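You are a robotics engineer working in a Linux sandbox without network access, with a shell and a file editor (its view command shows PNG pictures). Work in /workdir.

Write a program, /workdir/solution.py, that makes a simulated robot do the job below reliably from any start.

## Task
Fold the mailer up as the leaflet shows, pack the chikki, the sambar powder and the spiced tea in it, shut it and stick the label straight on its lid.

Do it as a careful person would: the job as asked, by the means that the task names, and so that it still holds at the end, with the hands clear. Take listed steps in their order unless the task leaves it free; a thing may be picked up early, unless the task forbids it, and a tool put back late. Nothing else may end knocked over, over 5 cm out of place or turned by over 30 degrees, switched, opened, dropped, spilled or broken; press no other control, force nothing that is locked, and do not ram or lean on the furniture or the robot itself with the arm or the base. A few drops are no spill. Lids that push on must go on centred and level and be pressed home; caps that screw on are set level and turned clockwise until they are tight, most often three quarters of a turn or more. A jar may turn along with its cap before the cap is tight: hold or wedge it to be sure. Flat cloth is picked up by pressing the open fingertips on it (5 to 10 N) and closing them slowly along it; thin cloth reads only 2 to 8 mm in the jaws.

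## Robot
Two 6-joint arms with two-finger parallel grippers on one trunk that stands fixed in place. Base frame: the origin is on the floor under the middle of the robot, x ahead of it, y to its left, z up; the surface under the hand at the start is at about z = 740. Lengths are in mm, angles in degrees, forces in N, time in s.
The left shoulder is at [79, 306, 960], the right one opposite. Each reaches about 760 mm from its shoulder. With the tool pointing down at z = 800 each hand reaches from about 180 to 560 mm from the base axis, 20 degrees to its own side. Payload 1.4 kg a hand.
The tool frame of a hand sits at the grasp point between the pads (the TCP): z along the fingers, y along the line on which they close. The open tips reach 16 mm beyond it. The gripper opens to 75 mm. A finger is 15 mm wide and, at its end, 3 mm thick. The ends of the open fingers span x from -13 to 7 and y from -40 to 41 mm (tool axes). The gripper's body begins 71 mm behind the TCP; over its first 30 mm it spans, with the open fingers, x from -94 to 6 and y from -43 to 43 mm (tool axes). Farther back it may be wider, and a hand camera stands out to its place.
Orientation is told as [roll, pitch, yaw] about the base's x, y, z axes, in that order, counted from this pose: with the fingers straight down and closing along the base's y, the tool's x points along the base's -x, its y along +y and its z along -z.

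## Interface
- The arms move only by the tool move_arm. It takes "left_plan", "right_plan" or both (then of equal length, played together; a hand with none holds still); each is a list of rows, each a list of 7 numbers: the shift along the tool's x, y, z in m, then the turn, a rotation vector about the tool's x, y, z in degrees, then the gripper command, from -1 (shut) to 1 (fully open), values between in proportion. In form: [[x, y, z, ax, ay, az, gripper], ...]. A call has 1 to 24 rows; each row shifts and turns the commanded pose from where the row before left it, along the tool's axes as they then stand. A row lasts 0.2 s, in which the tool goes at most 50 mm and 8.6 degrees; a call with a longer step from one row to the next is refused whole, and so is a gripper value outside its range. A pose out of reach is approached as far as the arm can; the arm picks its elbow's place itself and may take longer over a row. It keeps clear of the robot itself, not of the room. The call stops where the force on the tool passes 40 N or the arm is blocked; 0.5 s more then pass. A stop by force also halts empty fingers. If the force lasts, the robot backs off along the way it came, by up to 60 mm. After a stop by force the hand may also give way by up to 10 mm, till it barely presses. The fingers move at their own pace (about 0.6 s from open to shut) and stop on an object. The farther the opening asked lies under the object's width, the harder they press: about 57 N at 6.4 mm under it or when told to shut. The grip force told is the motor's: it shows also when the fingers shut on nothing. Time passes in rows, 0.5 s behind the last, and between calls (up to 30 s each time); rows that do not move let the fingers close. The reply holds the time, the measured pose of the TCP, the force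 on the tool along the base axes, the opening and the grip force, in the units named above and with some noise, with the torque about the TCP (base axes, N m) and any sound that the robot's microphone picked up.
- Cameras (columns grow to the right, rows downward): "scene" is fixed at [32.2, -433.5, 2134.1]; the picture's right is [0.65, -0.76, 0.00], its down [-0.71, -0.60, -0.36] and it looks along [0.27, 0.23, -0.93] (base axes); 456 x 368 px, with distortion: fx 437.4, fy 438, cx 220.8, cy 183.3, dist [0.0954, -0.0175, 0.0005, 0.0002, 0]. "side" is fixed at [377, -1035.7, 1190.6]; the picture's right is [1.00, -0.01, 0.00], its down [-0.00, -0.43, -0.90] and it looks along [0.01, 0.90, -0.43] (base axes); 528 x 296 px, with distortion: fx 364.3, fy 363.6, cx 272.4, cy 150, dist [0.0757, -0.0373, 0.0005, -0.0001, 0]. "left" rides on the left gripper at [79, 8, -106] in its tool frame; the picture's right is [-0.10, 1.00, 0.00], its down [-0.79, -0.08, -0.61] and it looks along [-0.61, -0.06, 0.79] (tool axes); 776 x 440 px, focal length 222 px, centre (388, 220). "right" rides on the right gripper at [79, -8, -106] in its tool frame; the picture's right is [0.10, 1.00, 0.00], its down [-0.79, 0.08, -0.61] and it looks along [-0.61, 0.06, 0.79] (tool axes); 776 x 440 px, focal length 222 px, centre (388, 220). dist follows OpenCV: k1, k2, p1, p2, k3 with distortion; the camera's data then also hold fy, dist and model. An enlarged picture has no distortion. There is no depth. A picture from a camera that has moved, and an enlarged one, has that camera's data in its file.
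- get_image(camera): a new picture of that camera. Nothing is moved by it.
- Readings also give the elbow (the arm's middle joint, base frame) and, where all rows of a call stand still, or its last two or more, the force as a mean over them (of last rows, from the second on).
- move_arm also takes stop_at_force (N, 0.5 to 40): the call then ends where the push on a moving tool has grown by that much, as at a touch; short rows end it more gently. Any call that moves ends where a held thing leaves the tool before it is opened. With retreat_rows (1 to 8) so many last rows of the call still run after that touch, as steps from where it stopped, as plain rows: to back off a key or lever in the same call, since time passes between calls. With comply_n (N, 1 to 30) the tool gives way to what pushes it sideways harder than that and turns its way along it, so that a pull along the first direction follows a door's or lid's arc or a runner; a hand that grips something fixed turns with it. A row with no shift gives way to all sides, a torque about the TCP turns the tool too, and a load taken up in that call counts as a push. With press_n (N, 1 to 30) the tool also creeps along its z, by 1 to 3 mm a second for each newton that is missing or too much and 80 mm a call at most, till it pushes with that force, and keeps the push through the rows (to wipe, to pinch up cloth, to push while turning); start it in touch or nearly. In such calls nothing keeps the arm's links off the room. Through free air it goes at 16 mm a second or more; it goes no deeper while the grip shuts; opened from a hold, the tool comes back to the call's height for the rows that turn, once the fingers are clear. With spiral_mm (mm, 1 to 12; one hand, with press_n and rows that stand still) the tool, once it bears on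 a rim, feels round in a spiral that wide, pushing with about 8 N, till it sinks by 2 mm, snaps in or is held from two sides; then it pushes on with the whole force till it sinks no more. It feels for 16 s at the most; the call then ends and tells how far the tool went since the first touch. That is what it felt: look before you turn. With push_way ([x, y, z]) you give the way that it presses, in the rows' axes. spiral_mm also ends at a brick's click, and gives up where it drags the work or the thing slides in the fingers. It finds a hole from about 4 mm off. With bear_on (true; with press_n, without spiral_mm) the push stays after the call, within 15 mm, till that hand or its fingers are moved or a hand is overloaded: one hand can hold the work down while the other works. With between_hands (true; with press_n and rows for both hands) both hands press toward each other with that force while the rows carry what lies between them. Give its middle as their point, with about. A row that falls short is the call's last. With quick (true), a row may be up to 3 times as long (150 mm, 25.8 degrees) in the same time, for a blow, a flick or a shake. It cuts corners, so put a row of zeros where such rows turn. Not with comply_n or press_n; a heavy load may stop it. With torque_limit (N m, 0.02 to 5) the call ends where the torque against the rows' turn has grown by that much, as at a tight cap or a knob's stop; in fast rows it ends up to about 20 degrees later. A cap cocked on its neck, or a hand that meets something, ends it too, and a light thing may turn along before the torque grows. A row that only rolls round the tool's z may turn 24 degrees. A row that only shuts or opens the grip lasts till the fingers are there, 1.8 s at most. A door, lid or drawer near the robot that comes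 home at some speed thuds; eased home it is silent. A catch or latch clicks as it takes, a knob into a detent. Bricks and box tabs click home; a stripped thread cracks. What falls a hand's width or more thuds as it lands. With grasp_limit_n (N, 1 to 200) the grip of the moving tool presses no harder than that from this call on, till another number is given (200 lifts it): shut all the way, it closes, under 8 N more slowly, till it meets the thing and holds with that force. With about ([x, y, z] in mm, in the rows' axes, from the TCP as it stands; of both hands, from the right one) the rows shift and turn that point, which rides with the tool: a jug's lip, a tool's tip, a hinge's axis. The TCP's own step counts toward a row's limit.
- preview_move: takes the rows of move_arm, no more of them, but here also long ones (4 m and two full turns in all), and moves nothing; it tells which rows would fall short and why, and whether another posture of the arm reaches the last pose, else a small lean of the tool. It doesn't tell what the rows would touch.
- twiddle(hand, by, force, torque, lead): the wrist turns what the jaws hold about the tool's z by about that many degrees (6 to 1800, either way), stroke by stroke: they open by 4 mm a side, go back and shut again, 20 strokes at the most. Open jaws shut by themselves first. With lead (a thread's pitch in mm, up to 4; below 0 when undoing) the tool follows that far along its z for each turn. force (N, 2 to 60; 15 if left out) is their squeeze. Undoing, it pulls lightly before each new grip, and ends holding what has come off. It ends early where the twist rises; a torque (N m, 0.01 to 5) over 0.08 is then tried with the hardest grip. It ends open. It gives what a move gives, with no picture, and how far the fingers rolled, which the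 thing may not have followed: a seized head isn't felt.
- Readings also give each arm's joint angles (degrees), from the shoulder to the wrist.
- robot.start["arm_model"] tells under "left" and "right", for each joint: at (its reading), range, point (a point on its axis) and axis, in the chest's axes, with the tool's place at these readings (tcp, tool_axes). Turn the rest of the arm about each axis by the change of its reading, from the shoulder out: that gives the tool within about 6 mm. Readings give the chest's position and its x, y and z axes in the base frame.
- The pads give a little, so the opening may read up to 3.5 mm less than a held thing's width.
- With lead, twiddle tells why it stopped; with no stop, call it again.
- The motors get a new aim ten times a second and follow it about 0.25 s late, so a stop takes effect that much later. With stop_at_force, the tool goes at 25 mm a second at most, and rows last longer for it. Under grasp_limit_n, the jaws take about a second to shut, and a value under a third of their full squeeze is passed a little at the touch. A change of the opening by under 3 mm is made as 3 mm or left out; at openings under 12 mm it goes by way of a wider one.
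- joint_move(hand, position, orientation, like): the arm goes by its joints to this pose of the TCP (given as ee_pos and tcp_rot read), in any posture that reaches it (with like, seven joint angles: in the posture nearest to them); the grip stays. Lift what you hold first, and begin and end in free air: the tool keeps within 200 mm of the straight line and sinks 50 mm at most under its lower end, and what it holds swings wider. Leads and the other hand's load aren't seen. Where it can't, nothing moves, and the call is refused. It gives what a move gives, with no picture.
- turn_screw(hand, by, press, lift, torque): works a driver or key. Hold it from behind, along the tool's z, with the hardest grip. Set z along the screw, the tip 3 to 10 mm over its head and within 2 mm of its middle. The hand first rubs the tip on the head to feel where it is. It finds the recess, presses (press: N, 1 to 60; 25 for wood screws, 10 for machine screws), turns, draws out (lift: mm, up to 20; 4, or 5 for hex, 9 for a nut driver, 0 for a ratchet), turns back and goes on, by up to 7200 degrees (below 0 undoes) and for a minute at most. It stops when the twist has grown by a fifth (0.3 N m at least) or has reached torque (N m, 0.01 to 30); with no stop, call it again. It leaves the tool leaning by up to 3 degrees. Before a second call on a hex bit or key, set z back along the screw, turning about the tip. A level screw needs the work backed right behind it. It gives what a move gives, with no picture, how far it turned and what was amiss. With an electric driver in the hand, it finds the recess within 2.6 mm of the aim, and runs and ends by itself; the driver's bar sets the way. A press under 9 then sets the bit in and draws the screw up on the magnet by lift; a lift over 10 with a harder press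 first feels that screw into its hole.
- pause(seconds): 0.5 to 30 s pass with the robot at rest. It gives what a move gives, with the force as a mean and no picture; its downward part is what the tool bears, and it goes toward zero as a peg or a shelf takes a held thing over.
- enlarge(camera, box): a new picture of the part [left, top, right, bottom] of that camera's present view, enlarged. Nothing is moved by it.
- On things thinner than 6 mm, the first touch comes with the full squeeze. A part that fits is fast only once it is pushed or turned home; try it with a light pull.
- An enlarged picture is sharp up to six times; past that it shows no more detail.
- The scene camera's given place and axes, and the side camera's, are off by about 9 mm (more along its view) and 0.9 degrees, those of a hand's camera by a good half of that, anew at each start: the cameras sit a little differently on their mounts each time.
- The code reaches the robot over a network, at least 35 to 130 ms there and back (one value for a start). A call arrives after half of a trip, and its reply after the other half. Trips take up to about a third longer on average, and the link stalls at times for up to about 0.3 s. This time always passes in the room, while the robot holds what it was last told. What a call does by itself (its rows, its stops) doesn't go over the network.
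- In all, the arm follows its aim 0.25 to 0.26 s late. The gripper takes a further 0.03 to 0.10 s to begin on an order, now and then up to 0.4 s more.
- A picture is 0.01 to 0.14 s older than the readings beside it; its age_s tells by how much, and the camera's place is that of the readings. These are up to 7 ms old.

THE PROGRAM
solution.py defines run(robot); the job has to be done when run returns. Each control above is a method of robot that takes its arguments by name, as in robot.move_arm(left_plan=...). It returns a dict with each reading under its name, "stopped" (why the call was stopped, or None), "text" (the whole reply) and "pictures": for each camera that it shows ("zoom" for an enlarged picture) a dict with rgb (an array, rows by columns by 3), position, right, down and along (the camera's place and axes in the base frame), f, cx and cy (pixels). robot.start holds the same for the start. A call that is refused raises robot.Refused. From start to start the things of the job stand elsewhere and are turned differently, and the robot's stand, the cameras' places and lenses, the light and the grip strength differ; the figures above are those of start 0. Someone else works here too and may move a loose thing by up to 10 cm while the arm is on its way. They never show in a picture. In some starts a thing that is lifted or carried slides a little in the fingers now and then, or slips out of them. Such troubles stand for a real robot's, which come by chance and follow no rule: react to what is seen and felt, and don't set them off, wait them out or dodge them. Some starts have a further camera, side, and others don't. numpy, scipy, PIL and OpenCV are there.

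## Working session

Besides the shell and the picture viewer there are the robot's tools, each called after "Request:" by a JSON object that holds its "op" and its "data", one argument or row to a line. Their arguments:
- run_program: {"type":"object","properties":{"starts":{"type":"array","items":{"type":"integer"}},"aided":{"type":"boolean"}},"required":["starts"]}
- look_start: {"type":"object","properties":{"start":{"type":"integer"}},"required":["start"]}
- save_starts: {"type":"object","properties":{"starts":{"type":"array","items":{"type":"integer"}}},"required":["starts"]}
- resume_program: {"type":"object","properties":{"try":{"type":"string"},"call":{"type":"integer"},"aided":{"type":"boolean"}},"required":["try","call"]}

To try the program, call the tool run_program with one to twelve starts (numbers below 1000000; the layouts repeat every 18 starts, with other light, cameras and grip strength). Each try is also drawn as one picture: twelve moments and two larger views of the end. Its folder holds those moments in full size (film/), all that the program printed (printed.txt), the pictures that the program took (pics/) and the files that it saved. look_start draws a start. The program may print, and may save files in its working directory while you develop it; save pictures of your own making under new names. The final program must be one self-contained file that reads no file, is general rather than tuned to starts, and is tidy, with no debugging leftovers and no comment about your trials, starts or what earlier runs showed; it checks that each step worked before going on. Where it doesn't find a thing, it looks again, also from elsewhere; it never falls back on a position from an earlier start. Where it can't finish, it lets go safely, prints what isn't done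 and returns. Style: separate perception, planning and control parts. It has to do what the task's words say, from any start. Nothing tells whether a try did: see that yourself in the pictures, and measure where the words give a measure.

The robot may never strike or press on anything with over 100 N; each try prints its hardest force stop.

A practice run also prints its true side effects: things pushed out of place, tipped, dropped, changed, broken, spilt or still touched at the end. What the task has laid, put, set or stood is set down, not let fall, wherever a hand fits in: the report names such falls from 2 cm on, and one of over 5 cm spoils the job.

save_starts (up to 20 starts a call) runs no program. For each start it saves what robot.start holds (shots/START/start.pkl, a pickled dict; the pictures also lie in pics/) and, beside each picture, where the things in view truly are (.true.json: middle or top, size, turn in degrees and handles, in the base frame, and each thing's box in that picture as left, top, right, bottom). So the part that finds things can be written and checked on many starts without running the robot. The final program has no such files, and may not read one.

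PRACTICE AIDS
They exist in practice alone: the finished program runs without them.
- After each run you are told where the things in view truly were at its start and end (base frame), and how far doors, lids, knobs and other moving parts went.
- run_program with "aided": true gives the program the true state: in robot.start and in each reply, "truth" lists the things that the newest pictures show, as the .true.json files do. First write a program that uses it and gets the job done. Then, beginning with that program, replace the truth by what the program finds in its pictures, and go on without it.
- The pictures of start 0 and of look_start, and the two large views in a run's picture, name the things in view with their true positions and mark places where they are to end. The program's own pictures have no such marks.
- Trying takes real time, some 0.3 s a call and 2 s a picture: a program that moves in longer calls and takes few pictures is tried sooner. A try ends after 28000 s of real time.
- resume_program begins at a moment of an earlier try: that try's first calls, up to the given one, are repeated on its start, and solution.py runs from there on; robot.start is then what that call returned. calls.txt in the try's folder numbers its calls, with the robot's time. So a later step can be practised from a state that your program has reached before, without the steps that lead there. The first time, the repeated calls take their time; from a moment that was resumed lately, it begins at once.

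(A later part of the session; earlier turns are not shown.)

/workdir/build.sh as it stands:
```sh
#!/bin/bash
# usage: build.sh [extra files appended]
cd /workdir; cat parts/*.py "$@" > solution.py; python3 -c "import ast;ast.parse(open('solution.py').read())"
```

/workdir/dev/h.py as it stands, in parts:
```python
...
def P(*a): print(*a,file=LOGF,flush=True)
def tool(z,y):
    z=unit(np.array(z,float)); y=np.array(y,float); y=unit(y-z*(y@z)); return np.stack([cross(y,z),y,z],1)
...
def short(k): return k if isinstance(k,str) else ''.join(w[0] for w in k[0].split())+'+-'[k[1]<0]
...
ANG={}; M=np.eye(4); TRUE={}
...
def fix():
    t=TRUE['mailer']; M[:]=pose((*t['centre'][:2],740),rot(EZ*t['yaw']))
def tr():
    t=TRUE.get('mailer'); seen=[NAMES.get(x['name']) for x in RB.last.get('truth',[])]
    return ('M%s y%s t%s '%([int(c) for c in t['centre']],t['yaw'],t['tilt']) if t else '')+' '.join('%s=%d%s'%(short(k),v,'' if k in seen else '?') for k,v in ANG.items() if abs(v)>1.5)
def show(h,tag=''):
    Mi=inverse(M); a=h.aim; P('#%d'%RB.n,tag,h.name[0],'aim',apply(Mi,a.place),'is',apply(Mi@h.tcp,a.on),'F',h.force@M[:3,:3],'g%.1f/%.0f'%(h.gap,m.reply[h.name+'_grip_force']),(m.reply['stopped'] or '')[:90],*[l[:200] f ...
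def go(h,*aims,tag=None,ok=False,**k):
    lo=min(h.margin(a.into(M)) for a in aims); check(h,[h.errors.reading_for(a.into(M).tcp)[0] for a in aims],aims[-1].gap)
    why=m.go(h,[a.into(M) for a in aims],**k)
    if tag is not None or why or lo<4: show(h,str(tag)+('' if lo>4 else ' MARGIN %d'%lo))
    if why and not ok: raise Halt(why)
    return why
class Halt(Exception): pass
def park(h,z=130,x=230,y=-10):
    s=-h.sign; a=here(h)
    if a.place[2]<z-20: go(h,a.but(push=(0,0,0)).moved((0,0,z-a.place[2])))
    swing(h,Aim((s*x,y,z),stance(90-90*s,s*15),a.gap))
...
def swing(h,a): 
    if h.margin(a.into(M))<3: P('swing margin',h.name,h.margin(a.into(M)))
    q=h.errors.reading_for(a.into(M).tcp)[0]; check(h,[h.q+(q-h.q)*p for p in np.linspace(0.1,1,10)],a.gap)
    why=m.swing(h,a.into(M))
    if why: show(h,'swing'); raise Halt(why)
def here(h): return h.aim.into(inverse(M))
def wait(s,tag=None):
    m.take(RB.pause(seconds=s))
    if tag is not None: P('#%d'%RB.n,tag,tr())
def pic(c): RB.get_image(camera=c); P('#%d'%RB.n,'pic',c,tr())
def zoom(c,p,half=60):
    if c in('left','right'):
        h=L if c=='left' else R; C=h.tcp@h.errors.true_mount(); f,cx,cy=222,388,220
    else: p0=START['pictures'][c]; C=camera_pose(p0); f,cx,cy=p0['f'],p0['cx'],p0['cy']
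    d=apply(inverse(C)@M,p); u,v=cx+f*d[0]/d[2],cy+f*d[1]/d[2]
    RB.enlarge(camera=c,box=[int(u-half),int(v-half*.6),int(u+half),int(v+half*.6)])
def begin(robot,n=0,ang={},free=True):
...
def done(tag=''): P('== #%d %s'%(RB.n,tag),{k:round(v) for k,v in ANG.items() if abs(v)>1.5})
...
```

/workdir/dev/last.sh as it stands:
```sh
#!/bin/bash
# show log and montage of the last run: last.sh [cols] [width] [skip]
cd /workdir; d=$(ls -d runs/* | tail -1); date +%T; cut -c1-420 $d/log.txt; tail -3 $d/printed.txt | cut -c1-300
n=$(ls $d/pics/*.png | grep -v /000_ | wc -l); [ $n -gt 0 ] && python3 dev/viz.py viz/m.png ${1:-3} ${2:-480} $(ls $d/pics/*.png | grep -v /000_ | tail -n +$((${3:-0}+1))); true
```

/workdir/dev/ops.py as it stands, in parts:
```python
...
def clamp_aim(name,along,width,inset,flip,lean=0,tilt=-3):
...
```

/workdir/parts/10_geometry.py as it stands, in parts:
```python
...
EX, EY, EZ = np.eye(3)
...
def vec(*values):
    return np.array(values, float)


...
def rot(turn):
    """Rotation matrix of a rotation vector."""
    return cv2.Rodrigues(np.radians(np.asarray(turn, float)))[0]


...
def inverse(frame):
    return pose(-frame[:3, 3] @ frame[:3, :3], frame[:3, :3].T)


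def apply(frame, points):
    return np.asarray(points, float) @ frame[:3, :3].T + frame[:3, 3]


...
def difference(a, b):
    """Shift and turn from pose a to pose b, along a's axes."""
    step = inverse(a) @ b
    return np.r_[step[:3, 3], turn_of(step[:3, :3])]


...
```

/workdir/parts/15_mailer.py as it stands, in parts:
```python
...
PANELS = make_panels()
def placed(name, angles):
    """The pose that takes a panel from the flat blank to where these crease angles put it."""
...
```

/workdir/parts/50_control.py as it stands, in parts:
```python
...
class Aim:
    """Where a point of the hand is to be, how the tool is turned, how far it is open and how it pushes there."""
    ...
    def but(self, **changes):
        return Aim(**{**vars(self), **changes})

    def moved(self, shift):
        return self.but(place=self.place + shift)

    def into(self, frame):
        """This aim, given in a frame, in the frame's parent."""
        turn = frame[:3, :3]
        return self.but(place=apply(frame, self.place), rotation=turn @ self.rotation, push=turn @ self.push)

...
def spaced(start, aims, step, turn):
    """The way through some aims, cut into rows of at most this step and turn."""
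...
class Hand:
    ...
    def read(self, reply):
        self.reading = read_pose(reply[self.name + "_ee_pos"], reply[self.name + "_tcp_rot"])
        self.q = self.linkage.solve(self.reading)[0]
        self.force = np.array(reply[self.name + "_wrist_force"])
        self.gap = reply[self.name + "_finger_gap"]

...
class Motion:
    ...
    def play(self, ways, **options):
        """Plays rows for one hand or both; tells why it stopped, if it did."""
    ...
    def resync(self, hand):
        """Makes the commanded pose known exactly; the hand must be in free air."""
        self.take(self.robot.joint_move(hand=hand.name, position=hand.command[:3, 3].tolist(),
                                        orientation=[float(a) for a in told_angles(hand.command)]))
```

Request:
{"op": "resume_program", "data": {
  "try": "023_start10",
  "call": 9,
  "aided": true
}}

```text
start 10: the program ran to its end; ended at 77 s after 42 calls; force stops 0; side effects: none; picture: runs/029_start10/film.png
truly, at the start (base frame, mm): mailer middle [391.0, -20.0, 741.0], turned -73.0 degrees; chikki middle [373.0, -516.0, 749.0], turned -139.0 degrees; mailer inside top [395.0, -19.0, 743.0], turned -73.0 degrees; sambar powder middle [370.0, 331.0, 751.0], turned 179.0 degrees; spiced tea middle [294.0, -304.0, 751.0], turned -154.0 degrees; label middle [545.0, -311.0, 815.0], turned -74.0 degrees; mailer right front ear middle [341.0, -162.0, 741.0], turned to -0.0 degrees (shut 90.0, open 0.0); mailer right wall top middle [439.0, -178.0, 741.0], turned to 0.0 degrees (shut 90.0, open 0.0); mailer right inner wall middle [449.0, -210.0, 741.0], turned to 0.0 degrees (shut 90.0, open 0.0); mailer right outer wall middle [429.0, -144.0, 741.0], turned to -0.0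 degrees (shut 90.0, open 0.0); mailer left inner wall middle [333.0, 170.0, 741.0], turned to 0.0 degrees (shut 90.0, open 0.0); mailer front wall middle [304.0, -46.0, 741.0], turned to 0.0 degrees (shut 90.0, open 0.0); mailer left wall top middle [343.0, 138.0, 741.0], turned to 0.0 degrees (shut 90.0, open 0.0); mailer right back ear middle [511.0, -110.0, 741.0], turned to 0.0 degrees (shut 90.0, open 0.0); label feeder middle [581.0, -300.0, 777.0], turned -74.0 degrees; mailer left outer wall middle [353.0, 104.0, 741.0], turned to -0.0 degrees (shut 90.0, open 0.0)
truly, at the end (base frame, mm): mailer middle [360.0, -6.0, 742.0], turned -84.0 degrees; chikki middle [373.0, -516.0, 749.0], turned -139.0 degrees; mailer inside top [364.0, -6.0, 743.0], turned -84.0 degrees; sambar powder middle [370.0, 331.0, 751.0], turned 179.0 degrees; spiced tea middle [294.0, -304.0, 751.0], turned -154.0 degrees; label middle [545.0, -311.0, 815.0], turned -74.0 degrees; mailer right inner wall middle [381.0, -204.0, 742.0], turned to 0.1 degrees (shut 90.0, open 0.0); mailer right wall top middle [377.0, -170.0, 742.0], turned to 0.1 degrees (shut 90.0, open 0.0); mailer right outer wall middle [374.0, -136.0, 742.0], turned to 0.2 degrees (shut 90.0, open 0.0); mailer back wall middle [451.0, 3.0, 741.0], turned to 0.0 degrees (shut 90.0, open 0.0); mailer front wall middle [271.0, -15.0, 742.0], turned to 0.0 degrees (shut 90.0, open 0.0); mailer left outer wall middle [347.0, 123.0, 742.0], turned to 0.4 degrees (shut 90.0, open 0.0); mailer right back ear middle [461.0, -118.0, 742.0], turned to 0.1 degrees (shut 90.0, open 0.0); mailer left back ear middle [437.0, 123.0, 742.0], turned to 0.1 degrees (shut 90.0, open 0.0); mailer right front ear middle [284.0, -136.0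, 742.0], turned to 0.0 degrees (shut 90.0, open 0.0); mailer left front ear middle [259.0, 105.0, 742.0], turned to 0.2 degrees (shut 90.0, open 0.0)
truly, parts that move: mailer right front ear turns from 90 (shut) to 0 (open) degrees: -0 at the start, -0 to -0 on the way, 0 at the end; mailer right wall top turns from 90 (shut) to 0 (open) degrees: 0 at the start, 0 to 12.6 on the way, 0.1 at the end; mailer right inner wall turns from 90 (shut) to 0 (open) degrees: 0 at the start, 0 to 12 on the way, 0.1 at the end; mailer right outer wall turns from 90 (shut) to 0 (open) degrees: -0 at the start, -0 to 7.3 on the way, 0.2 at the end; mailer left inner wall turns from 90 (shut) to 0 (open) degrees: 0 at the start, 0 to 0 on the way, -0 at the end; mailer front wall turns from 90 (shut) to 0 (open) degrees: 0 at the start, 0 to 6.7 on the way, 0 at the end; mailer left wall top turns from 90 (shut) to 0 (open) degrees: 0 at the start, 0 to 0 on the way, -0 at the end; mailer right back ear turns from 90 (shut) to 0 (open) degrees: 0 at the start, 0 to 0.1 on the way, 0.1 at the end
```

```bash
cd /workdir && dev/last.sh 4 380 2
```

```text
09:10:24
#12 pic scene M[360, -6, 741] y-84.0 t0 
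#17 hold l aim [-25.  85.   3.] is [-28.2  80.4   0.4] F [-1.9 -3.4 22. ] g74.5/0  M[360, -6, 741] y-84.0 t0 
#21 down r aim [  55.  -130.3    0. ] is [  55.7 -131.5    1.5] F [ 1.5 -0.1  5.6] g74.5/0  M[360, -6, 741] y-84.0 t0 
#22 edge r aim [  55.  -121.3    0. ] is [  57.1 -119.4    1.5] F [ 1.8 -7.6  3.5] g74.9/2  M[360, -6, 741] y-84.0 t0 
#24 8 r aim [  55.  -120.9    8.7] is [  57.1 -119.9    7.4] F [ 1.6 -5.3 -0.4] g74.9/2  M[360, -6, 742] y-84.0 t1 front=3
#26 20 r aim [  55.  -118.1   21.4] is [  57.4 -119.1   18.9] F [ 1.5 -6.2 -1.9] g74.9/2  M[360, -6, 745] y-84.0 t3 front=6 back=3
#28 40 r aim [  55.  -107.7   40.4] is [ 45.3 -80.8  39.4] F [ 3.4 -6.7  1.4] g74.5/0  M[360, -6, 742] y-84.0 t0 
#30 w M[360, -6, 742] y-84.0 t0 
#31 rel r aim [ 135.  -131.1   96.5] is [ 131.5 -132.2   97.5] F [-1.   1.6 -0.4] g74.9/0  M[360, -6, 742] y-84.0 t0 
#37 hold l aim [-20.  10.   3.] is [-25.3   6.4   1.1] F [-0.1 -1.  21.6] g74.5/0  M[360, -6, 741] y-84.0 t0 
#40 down r aim [238.5   0.    0.8] is [237.6  -2.4   1.7] F [ 0.4 -0.   4.6] g74.5/0  M[360, -6, 741] y-84.0 t0 
#41 edge r aim [229.5   0.    0.7] is [226.8  -2.1   1.5] F [ 7.3 -2.2  4. ] g74.9/1  M[360, -6, 741] y-84.0 t0 
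#43 8 r aim [229.1   0.    9.3] is [227.   -1.9   9.9] F [ 4.5  1.  -1.4] g74.9/2  M[360, -6, 741] y-84.0 t0 o+=2
#45 20 r aim [226.2   0.   21.8] is [225.6  -1.9  22.5] F [ 5.  -0.6 -1. ] g74.9/2  M[360, -6, 741] y-84.0 t0 t+=4 o+=4 i+=4
#47 40 r aim [215.8   0.   40.4] is [218.   -2.5  43.4] F [ 5.2 -5.8  1.4] g74.9/1  M[360, -6, 741] y-84.0 t0 t+=12 o+=7 i+=12
#49 w M[360, -6, 741] y-84.0 t0 t+=12 o+=7 i+=12
#50 rel r aim [238.6   0.  106.9] is [241.    0.9 108.5] F [ 0.4 -0.7 -0.3] g74.9/0  M[360, -6, 741] y-84.0 t0 
== #51  {}
```

View /workdir/viz/m.png

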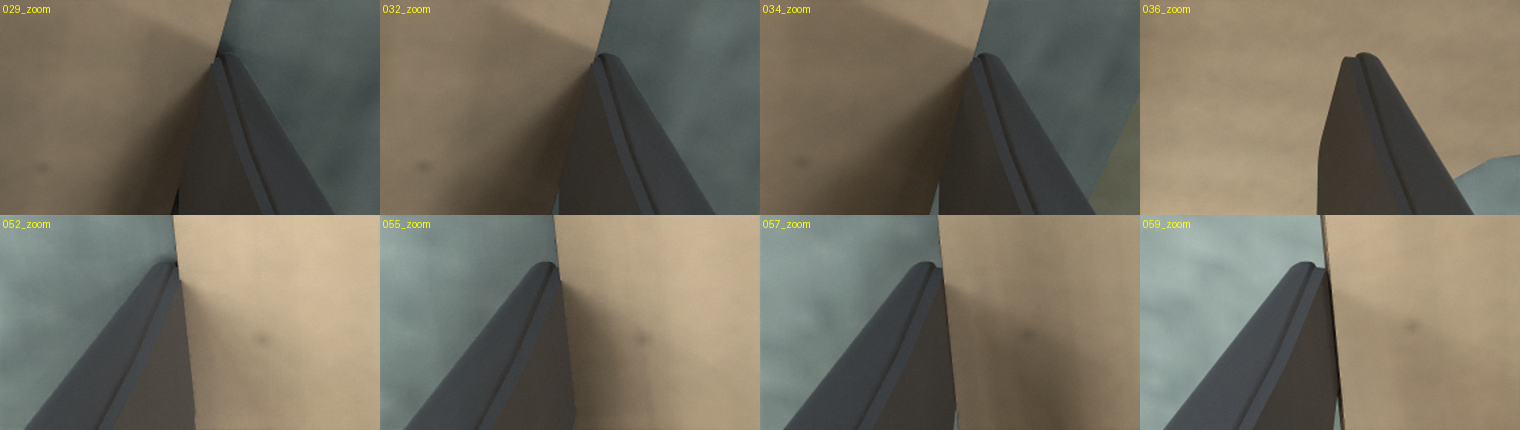

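```bash
cd /workdir && cat > dev/e2.py <<'EOF'
def trial(h,name,along,width,inset,flip,lim,press,top=30,see=False):
    a=clamp_aim(name,along,width,inset,flip)
    swing(h,a(0,0,0,30)); go(h,a(0,0,0,8)); go(h,a(0,0,0,-1),a(0,0,press,0,0.6),step=4)
    m.play({h:[a(0,None,press,0,0.7).into(M)]*6},grasp_limit_n=lim); o=['%.1f/%.0f'%(h.gap,m.reply[h.name+'_grip_force'])]
    p=PANELS[name]; B=lambda:apply(inverse(M)@h.tcp,(0,-flip*h.gap/2,16))
    o.append('B%.1f,z%.1f'%((B()-p.crease)@p.out-width,B()[2]))
    if see: zoom(h.name,B(),22)
    for t0,t1 in ((0,12),(12,top)):
        why=go(h,*[a(t,None,press) for t in np.linspace(t0,t1,5)[1:]],ok=True)
        o.append('| %d:%.0f g%.1f/%.0f'%(t1,ANG.get(name,0),h.gap,m.reply[h.name+'_grip_force']))
        if see: zoom(h.name,B(),22)
        if why or h.gap<width-18: break
    t=t1 if not why else 10
    go(h,a(t,None,0),a(t/2,8,0,3),a(0,8,0,25),step=20,turn=6,grasp_limit_n=200,ok=True)
    r=ANG.get(name,0)
    if r>1.5:
        b=a(0,8,0).moved(p.out*30); go(h,b.moved((0,0,25)),b,b.but(push=(0,0,-8)),step=10); wait(2.5); go(h,b.moved((0,0,25)))
    P(short(name),h.name[0],along,'in',inset,'lim',lim,'press',press,*o,'rest %.1f -> %.1f'%(r,ANG.get(name,0)),tr()); fix()
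def main(robot):
    begin(robot,9); pic('scene'); fix(); park(R,y=-100); park(L,y=-60)
    for inset,lim,press in ((0,12,14),(4,12,14),(-3,16,20),(3,16,20)): trial(R,'front',-50,62.3,inset,-1,lim,press)
    for inset,lim,press in ((0,12,14),(3,16,20)): trial(R,('inner',1),0,61.4,inset,1,lim,press)
    park(R)
    for al,inset,lim,press in ((-110,8,12,14),(-122,8,16,20),(-110,-4,16,20)): trial(L,'back',al,60,inset,-1,lim,press,see=True)
    done()
EOF
./build.sh dev/s10.py dev/h.py dev/ops.py dev/e2.py; sed -i 's/^n=.*/n=$(ls $d\/pics\/*.png | grep -v \/000_ | tail -n +$((${3:-0}+1)) | wc -l); [ $n -gt 0 ] \&\& python3 dev\/viz.py viz\/m.png ${1:-3} ${2:-480} $(ls $d\/pics\/*.png | grep -v \/000_ | tail -n +$((${3:-0}+1))); true/' dev/last.sh
```

```text
(no output)
```

Request:
{"op": "resume_program", "data": {
  "try": "023_start10",
  "call": 9,
  "aided": true
}}

```text
start 10: the program ran to its end; ended at 176 s after 87 calls; force stops 0; side effects: none; picture: runs/030_start10/film.png
truly, at the start (base frame, mm): mailer middle [391.0, -20.0, 741.0], turned -73.0 degrees; chikki middle [373.0, -516.0, 749.0], turned -139.0 degrees; mailer inside top [395.0, -19.0, 743.0], turned -73.0 degrees; sambar powder middle [370.0, 331.0, 751.0], turned 179.0 degrees; spiced tea middle [294.0, -304.0, 751.0], turned -154.0 degrees; label middle [545.0, -311.0, 815.0], turned -74.0 degrees; mailer right front ear middle [341.0, -162.0, 741.0], turned to -0.0 degrees (shut 90.0, open 0.0); mailer right wall top middle [439.0, -178.0, 741.0], turned to 0.0 degrees (shut 90.0, open 0.0); mailer right inner wall middle [449.0, -210.0, 741.0], turned to 0.0 degrees (shut 90.0, open 0.0); mailer right outer wall middle [429.0, -144.0, 741.0], turned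 to -0.0 degrees (shut 90.0, open 0.0); mailer left inner wall middle [333.0, 170.0, 741.0], turned to 0.0 degrees (shut 90.0, open 0.0); mailer front wall middle [304.0, -46.0, 741.0], turned to 0.0 degrees (shut 90.0, open 0.0); mailer left wall top middle [343.0, 138.0, 741.0], turned to 0.0 degrees (shut 90.0, open 0.0); mailer right back ear middle [511.0, -110.0, 741.0], turned to 0.0 degrees (shut 90.0, open 0.0); label feeder middle [581.0, -300.0, 777.0], turned -74.0 degrees; mailer left outer wall middle [353.0, 104.0, 741.0], turned to -0.0 degrees (shut 90.0, open 0.0)
truly, at the end (base frame, mm): mailer middle [388.0, 3.0, 747.0], turned -87.0 degrees; chikki middle [373.0, -516.0, 749.0], turned -139.0 degrees; mailer inside top [392.0, 3.0, 748.0], turned -87.0 degrees; sambar powder middle [370.0, 331.0, 751.0], turned 179.0 degrees; spiced tea middle [294.0, -304.0, 751.0], turned -154.0 degrees; label middle [545.0, -311.0, 815.0], turned -74.0 degrees; mailer left back ear middle [470.0, 130.0, 742.0], turned to 0.1 degrees (shut 90.0, open 0.0); mailer left lid wing middle [561.0, 124.0, 742.0], turned to -0.0 degrees (shut 90.0, open 0.0); mailer back wall middle [478.0, 9.0, 742.0], turned to 5.2 degrees (shut 90.0, open 0.0); mailer left outer wall middle [380.0, 133.0, 747.0], turned to 0.0 degrees (shut 90.0, open 0.0); mailer lid middle [567.0, 14.0, 742.0], turned to 0.1 degrees (shut 90.0, open 0.0); mailer left wall top middle [378.0, 168.0, 747.0], turned to 0.2 degrees (shut 90.0, open 0.0); mailer left inner wall middle [376.0, 202.0, 747.0], turned to 0.0 degrees (shut 90.0, open 0.0); mailer right inner wall middle [400.0, -196.0, 747.0], turned to -0.0 degrees (shut 90.0, open 0.0); mailer tuck flap middle [652.0, 19.0, 742.0],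 turned to 0.1 degrees (shut 90.0, open 0.0); mailer right wall top middle [398.0, -161.0, 747.0], turned to 0.1 degrees (shut 90.0, open 0.0)
truly, parts that move: mailer right front ear turns from 90 (shut) to 0 (open) degrees: -0 at the start, -0 to -0 on the way, 0 at the end; mailer right wall top turns from 90 (shut) to 0 (open) degrees: 0 at the start, 0 to 0.2 on the way, 0.1 at the end; mailer right inner wall turns from 90 (shut) to 0 (open) degrees: 0 at the start, 0 to 0 on the way, -0 at the end; mailer right outer wall turns from 90 (shut) to 0 (open) degrees: -0 at the start, -0 to 0.4 on the way, 0 at the end; mailer left inner wall turns from 90 (shut) to 0 (open) degrees: 0 at the start, 0 to 0 on the way, 0 at the end; mailer front wall turns from 90 (shut) to 0 (open) degrees: 0 at the start, 0 to 29.3 on the way, 8.8 at the end; mailer left wall top turns from 90 (shut) to 0 (open) degrees: 0 at the start, 0 to 0.2 on the way, 0.2 at the end; mailer right back ear turns from 90 (shut) to 0 (open) degrees: 0 at the start, 0 to 0.3 on the way, 0.3 at the end
```

```bash
cd /workdir && dev/last.sh 3 380 2
```

```text
09:16:50
#12 pic scene M[360, -6, 741] y-84.0 t0 
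front r -50 in 0 lim 12 press 14 60.9/9 B3.4,z0.7 | 12:12 g60.5/8 | 30:29 g58.4/11 rest 7.4 -> 7.4 M[364, -5, 742] y-84.0 t0 front=7
front r -50 in 4 lim 12 press 14 36.8/0 B-8.0,z18.5 | 12:7 g12.9/0 rest 7.4 -> 7.4 M[364, -5, 742] y-84.0 t0 front=7
front r -50 in -3 lim 16 press 20 47.2/0 B4.6,z8.2 | 12:8 g17.5/0 rest 8.4 -> 8.4 M[368, -4, 742] y-84.0 t0 front=8
front r -50 in 3 lim 16 press 20 39.9/0 B3.1,z8.8 | 12:9 g4.2/0 rest 8.7 -> 8.7 M[378, -2, 742] y-83.0 t0 front=8
i+ r 0 in 0 lim 12 press 14 42.7/0 B-8.8,z20.8 | 12:-0 g15.7/0 rest -0.0 -> -0.0 M[378, -2, 742] y-83.0 t0 front=8?
i+ r 0 in 3 lim 16 press 20 40.2/0 B-4.5,z9.9 | 12:-0 g18.5/0 rest -0.0 -> -0.0 M[378, -2, 742] y-83.0 t0 front=8?
back l -110 in 8 lim 12 press 14 50.4/10 B-0.1,z0.1 | 12:0 g24.1/0 rest -0.0 -> -0.0 M[382, 0, 741] y-85.0 t0 front=8?
back l -122 in 8 lim 16 press 20 49.0/13 B-0.4,z-0.6 | 12:0 g31.1/0 rest -0.0 -> -0.0 M[385, 2, 742] y-85.0 t0 front=8?
back l -110 in -4 lim 16 press 20 61.9/15 B0.7,z-0.6 | 12:11 g61.9/14 | 30:5 g46.2/0 rest 5.0 -> 5.2 M[388, 3, 747] y-87.0 t5 front=8? back=5
== #96  {'front': 9, 'back': 5}
```

View /workdir/viz/m.png

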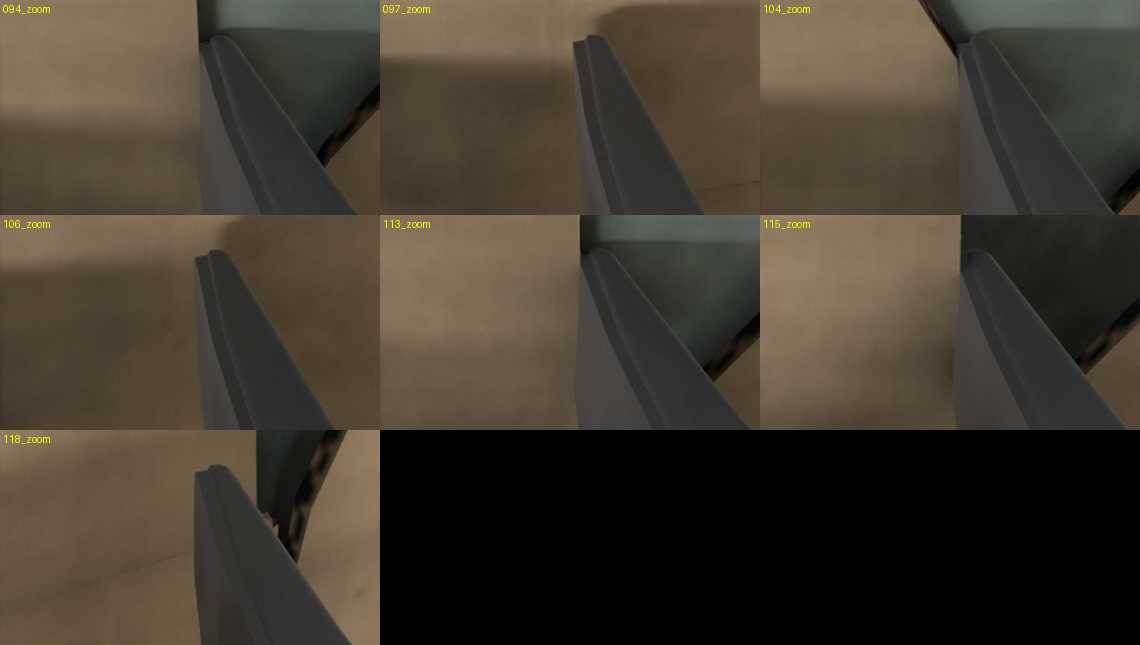

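```bash
cd /workdir && python3 - <<'EOF'
s=open('dev/h.py').read()
s=s.replace("    if why: show(h,'swing'); raise Halt(why)","""    if why: show(h,'swing'); raise Halt(why)
    d=difference(h.reading,h.command)
    if np.linalg.norm(d[:3])>9 or np.linalg.norm(d[3:])>4: P('  DESYNC',h.name,d); m.resync(h)""")
open('dev/h.py','w').write(s)
EOF
cat >> dev/ops.py <<'EOF'
def clamp2(h,name,along,width,inset,flip,press,top,close=7,over=0,th0=0,see=False,keep=False,hold=2):
    """inset: where A is when the edge is caught"""
    p=PANELS[name]; parent=placed(p.parent,ANG); span=width-inset
    R0=rot(p.axis*-3)@tool((0,0,-1),-p.out*flip); C=p.crease+p.axis*along
    def aim(th,g,cmd,force,dz=0,on=1,out=0):
        # B stays on the edge; A lies on the table side
        Rt=rot(p.axis*(th-th0))@R0; B=C+rot(p.axis*(th-th0))@(p.out*(width+out)-EZ*1.5)
        a=Aim(B,Rt,cmd,(0,-flip*g/2,16)); A=apply(a.tcp,(0,flip*g/2,16))
        if th>th0: a=a.moved((0,0,3-A[2]))
        o=vec(0,flip*g/2*on,16)
        return a.but(on=o,place=apply(a.tcp,o),push=(0,0,-force)).moved((0,0,dz)).into(parent)
    g=span+7; Bnow=lambda:apply(inverse(M)@h.tcp,(0,-flip*h.gap/2,16)); gf=lambda:'g%.1f/%.0f'%(h.gap,m.reply[h.name+'_grip_force'])
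    swing(h,aim(th0,g,g,0,35,out=5)); go(h,aim(th0,g,g,0,8,out=5)); go(h,aim(th0,g,g,0,0,out=5),aim(th0,g,g,4,0,0,out=5),step=4)
    m.play({h:[aim(th0,span,span,5,0,0.2).into(M)]*3+[a.into(M) for a in spaced(aim(th0,span,span,5,0,0.2),[aim(th0,span,span,press,0,0.8)],4,4)]+[aim(th0,span-2,span-4,press,0,0.8).into(M)]*4})
    o=[gf(),'B%.1f,z%.1f'%((Bnow()-p.crease)@p.out-width,Bnow()[2])]
    if see: zoom(h.name,Bnow(),22)
    for t0,t1 in ((th0,th0+10),(th0+10,(th0+10+top)/2),((th0+10+top)/2,top)):
        f=lambda t:close*(t-th0)/(top-th0)
        why=go(h,*[aim(t,span-2-f(t),span-4-f(t),press) for t in np.linspace(t0,t1,int((t1-t0)/3)+2)[1:]],ok=True)
        o.append('| %d:%.0f %s'%(t1,ANG.get(name,0),gf()))
        if see: zoom(h.name,Bnow(),22)
        if why: o.append(why[-60:]); break
    def release():
        t=t1; gg=h.gap; r=0.5*(t-10)
        go(h,aim((t+r)/2,gg,gg,press/2),aim(r,gg,gg+10,2,out=4),aim(r,gg+10,gg+10,0,8,out=6),aim(th0,gg+10,gg+10,0,50,out=8),step=20,turn=6,ok=True)
        P(short(name),h.name[0],along,'in',inset,'press',press,*o,'rest %.1f'%ANG.get(name,0),tr()); fix()
    if keep: P(*o); return release
    wait(hold); release()
EOF
cat > dev/e2.py <<'EOF'
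def main(robot):
    begin(robot,9); pic('scene'); fix(); park(R,y=-100); park(L,y=-60)
    clamp2(R,'front',-50,62.3,-7,-1,18,32)
    clamp2(R,('inner',1),0,61.4,-5,1,18,32)
    park(R)
    clamp2(L,('inner',-1),0,61.4,-2,-1,14,32,close=4)
    clamp2(L,'back',-110,60,-9,-1,20,32,see=True)
    clamp2(L,'back',-110,60,-9,-1,20,60,th0=ANG['back'],see=True)
    done()
EOF
./build.sh dev/s10.py dev/h.py dev/ops.py dev/e2.py
```

```text
(no output)
```

Request:
{"op": "resume_program", "data": {
  "try": "023_start10",
  "call": 9,
  "aided": true
}}

```text
start 10: the program ran to its end; ended at 120 s after 62 calls; force stops 0; side effects: none; picture: runs/031_start10/film.png
truly, at the start (base frame, mm): mailer middle [391.0, -20.0, 741.0], turned -73.0 degrees; chikki middle [373.0, -516.0, 749.0], turned -139.0 degrees; mailer inside top [395.0, -19.0, 743.0], turned -73.0 degrees; sambar powder middle [370.0, 331.0, 751.0], turned 179.0 degrees; spiced tea middle [294.0, -304.0, 751.0], turned -154.0 degrees; label middle [545.0, -311.0, 815.0], turned -74.0 degrees; mailer right front ear middle [341.0, -162.0, 741.0], turned to -0.0 degrees (shut 90.0, open 0.0); mailer right wall top middle [439.0, -178.0, 741.0], turned to 0.0 degrees (shut 90.0, open 0.0); mailer right inner wall middle [449.0, -210.0, 741.0], turned to 0.0 degrees (shut 90.0, open 0.0); mailer right outer wall middle [429.0, -144.0, 741.0], turned to -0.0 degrees (shut 90.0, open 0.0); mailer left inner wall middle [333.0, 170.0, 741.0], turned to 0.0 degrees (shut 90.0, open 0.0); mailer front wall middle [304.0, -46.0, 741.0], turned to 0.0 degrees (shut 90.0, open 0.0); mailer left wall top middle [343.0, 138.0, 741.0], turned to 0.0 degrees (shut 90.0, open 0.0); mailer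 right back ear middle [511.0, -110.0, 741.0], turned to 0.0 degrees (shut 90.0, open 0.0); label feeder middle [581.0, -300.0, 777.0], turned -74.0 degrees; mailer left outer wall middle [353.0, 104.0, 741.0], turned to -0.0 degrees (shut 90.0, open 0.0)
truly, at the end (base frame, mm): mailer middle [358.0, -7.0, 742.0], turned -85.0 degrees; chikki middle [373.0, -516.0, 749.0], turned -139.0 degrees; mailer inside top [362.0, -6.0, 743.0], turned -85.0 degrees; sambar powder middle [370.0, 331.0, 751.0], turned 179.0 degrees; spiced tea middle [294.0, -304.0, 751.0], turned -154.0 degrees; label middle [545.0, -311.0, 815.0], turned -74.0 degrees; mailer left back ear middle [436.0, 122.0, 746.0], turned to -0.3 degrees (shut 90.0, open 0.0); mailer left lid wing middle [527.0, 120.0, 756.0], turned to 0.2 degrees (shut 90.0, open 0.0); mailer left outer wall middle [346.0, 123.0, 742.0], turned to 0.0 degrees (shut 90.0, open 0.0); mailer back wall middle [448.0, 2.0, 746.0], turned to 8.2 degrees (shut 90.0, open 0.0); mailer left wall top middle [343.0, 157.0, 742.0], turned to 0.1 degrees (shut 90.0, open 0.0); mailer right inner wall middle [377.0, -204.0, 748.0], turned to 12.4 degrees (shut 90.0, open 0.0); mailer left inner wall middle [340.0, 191.0, 747.0], turned to 9.4 degrees (shut 90.0, open 0.0); mailer lid middle [536.0, 10.0, 756.0], turned to -2.0 degrees (shut 90.0, open 0.0); mailer right wall top middle [374.0, -171.0, 742.0], turned to -0.5 degrees (shut 90.0, open 0.0); mailer right outer wall middle [370.0, -136.0, 742.0], turned to 0.0 degrees (shut 90.0, open 0.0)
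truly, parts that move: mailer right front ear turns from 90 (shut) to 0 (open) degrees: -0 at the start, -0 to -0 on the way, 0 at the end; mailer right wall top turns from 90 (shut) to 0 (open) degrees: 0 at the start, -0.6 to 2.2 on the way, -0.5 at the end; mailer right inner wall turns from 90 (shut) to 0 (open) degrees: 0 at the start, 0 to 31.2 on the way, 12.4 at the end; mailer right outer wall turns from 90 (shut) to 0 (open) degrees: -0 at the start, -0.1 to 0.5 on the way, 0 at the end; mailer left inner wall turns from 90 (shut) to 0 (open) degrees: 0 at the start, 0 to 29.2 on the way, 9.4 at the end; mailer front wall turns from 90 (shut) to 0 (open) degrees: 0 at the start, 0 to 31 on the way, 11.5 at the end; mailer left wall top turns from 90 (shut) to 0 (open) degrees: 0 at the start, -0.7 to 2.3 on the way, 0.1 at the end; mailer right back ear turns from 90 (shut) to 0 (open) degrees: 0 at the start, 0 to 0.1 on the way, 0.1 at the end
```

```bash
cd /workdir && dev/last.sh 4 380 2
```

```text
09:22:19
#12 pic scene M[360, -6, 741] y-84.0 t0 
front r -50 in -7 press 18 g66.5/5 B3.9,z0.4 | 10:9 g65.8/14 | 21:20 g61.9/9 | 32:31 g58.8/12 rest 11.5 M[361, -6, 742] y-84.0 t0 front=11
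i+ r 0 in -5 press 18 g63.7/9 B3.1,z0.7 | 10:9 g62.6/12 | 21:19 g58.4/7 | 32:31 g57.7/12 rest 12.4 M[360, -8, 742] y-84.0 t0 i+=12 front=11?
i- l 0 in -2 press 14 g60.5/9 B3.4,z1.3 | 10:9 g60.5/7 | 21:18 g58.4/6 | 32:29 g57.0/10 rest 9.3 M[360, -7, 742] y-84.0 t0 i+=12 i-=9 front=11?
back l -110 in -9 press 20 g65.1/2 B1.1,z-0.5 | 10:9 g64.4/14 | 21:2 g59.8/0 | 32:2 g59.5/0 rest 1.9 M[360, -7, 743] y-84.0 t1 i+=12 i-=9 front=11? back=1
back l -110 in -9 press 20 g66.1/5 B1.2,z-0.7 | 11:11 g65.5/11 | 35:36 g62.3/3 | 60:8 g57.7/0 rest 8.2 M[358, -7, 742] y-85.0 t0 i+=12 i-=9 front=11? back=8 lid=-2
== #71  {('inner', 1): 12, ('inner', -1): 9, 'front': 12, 'back': 8, 'lid': -2}
```

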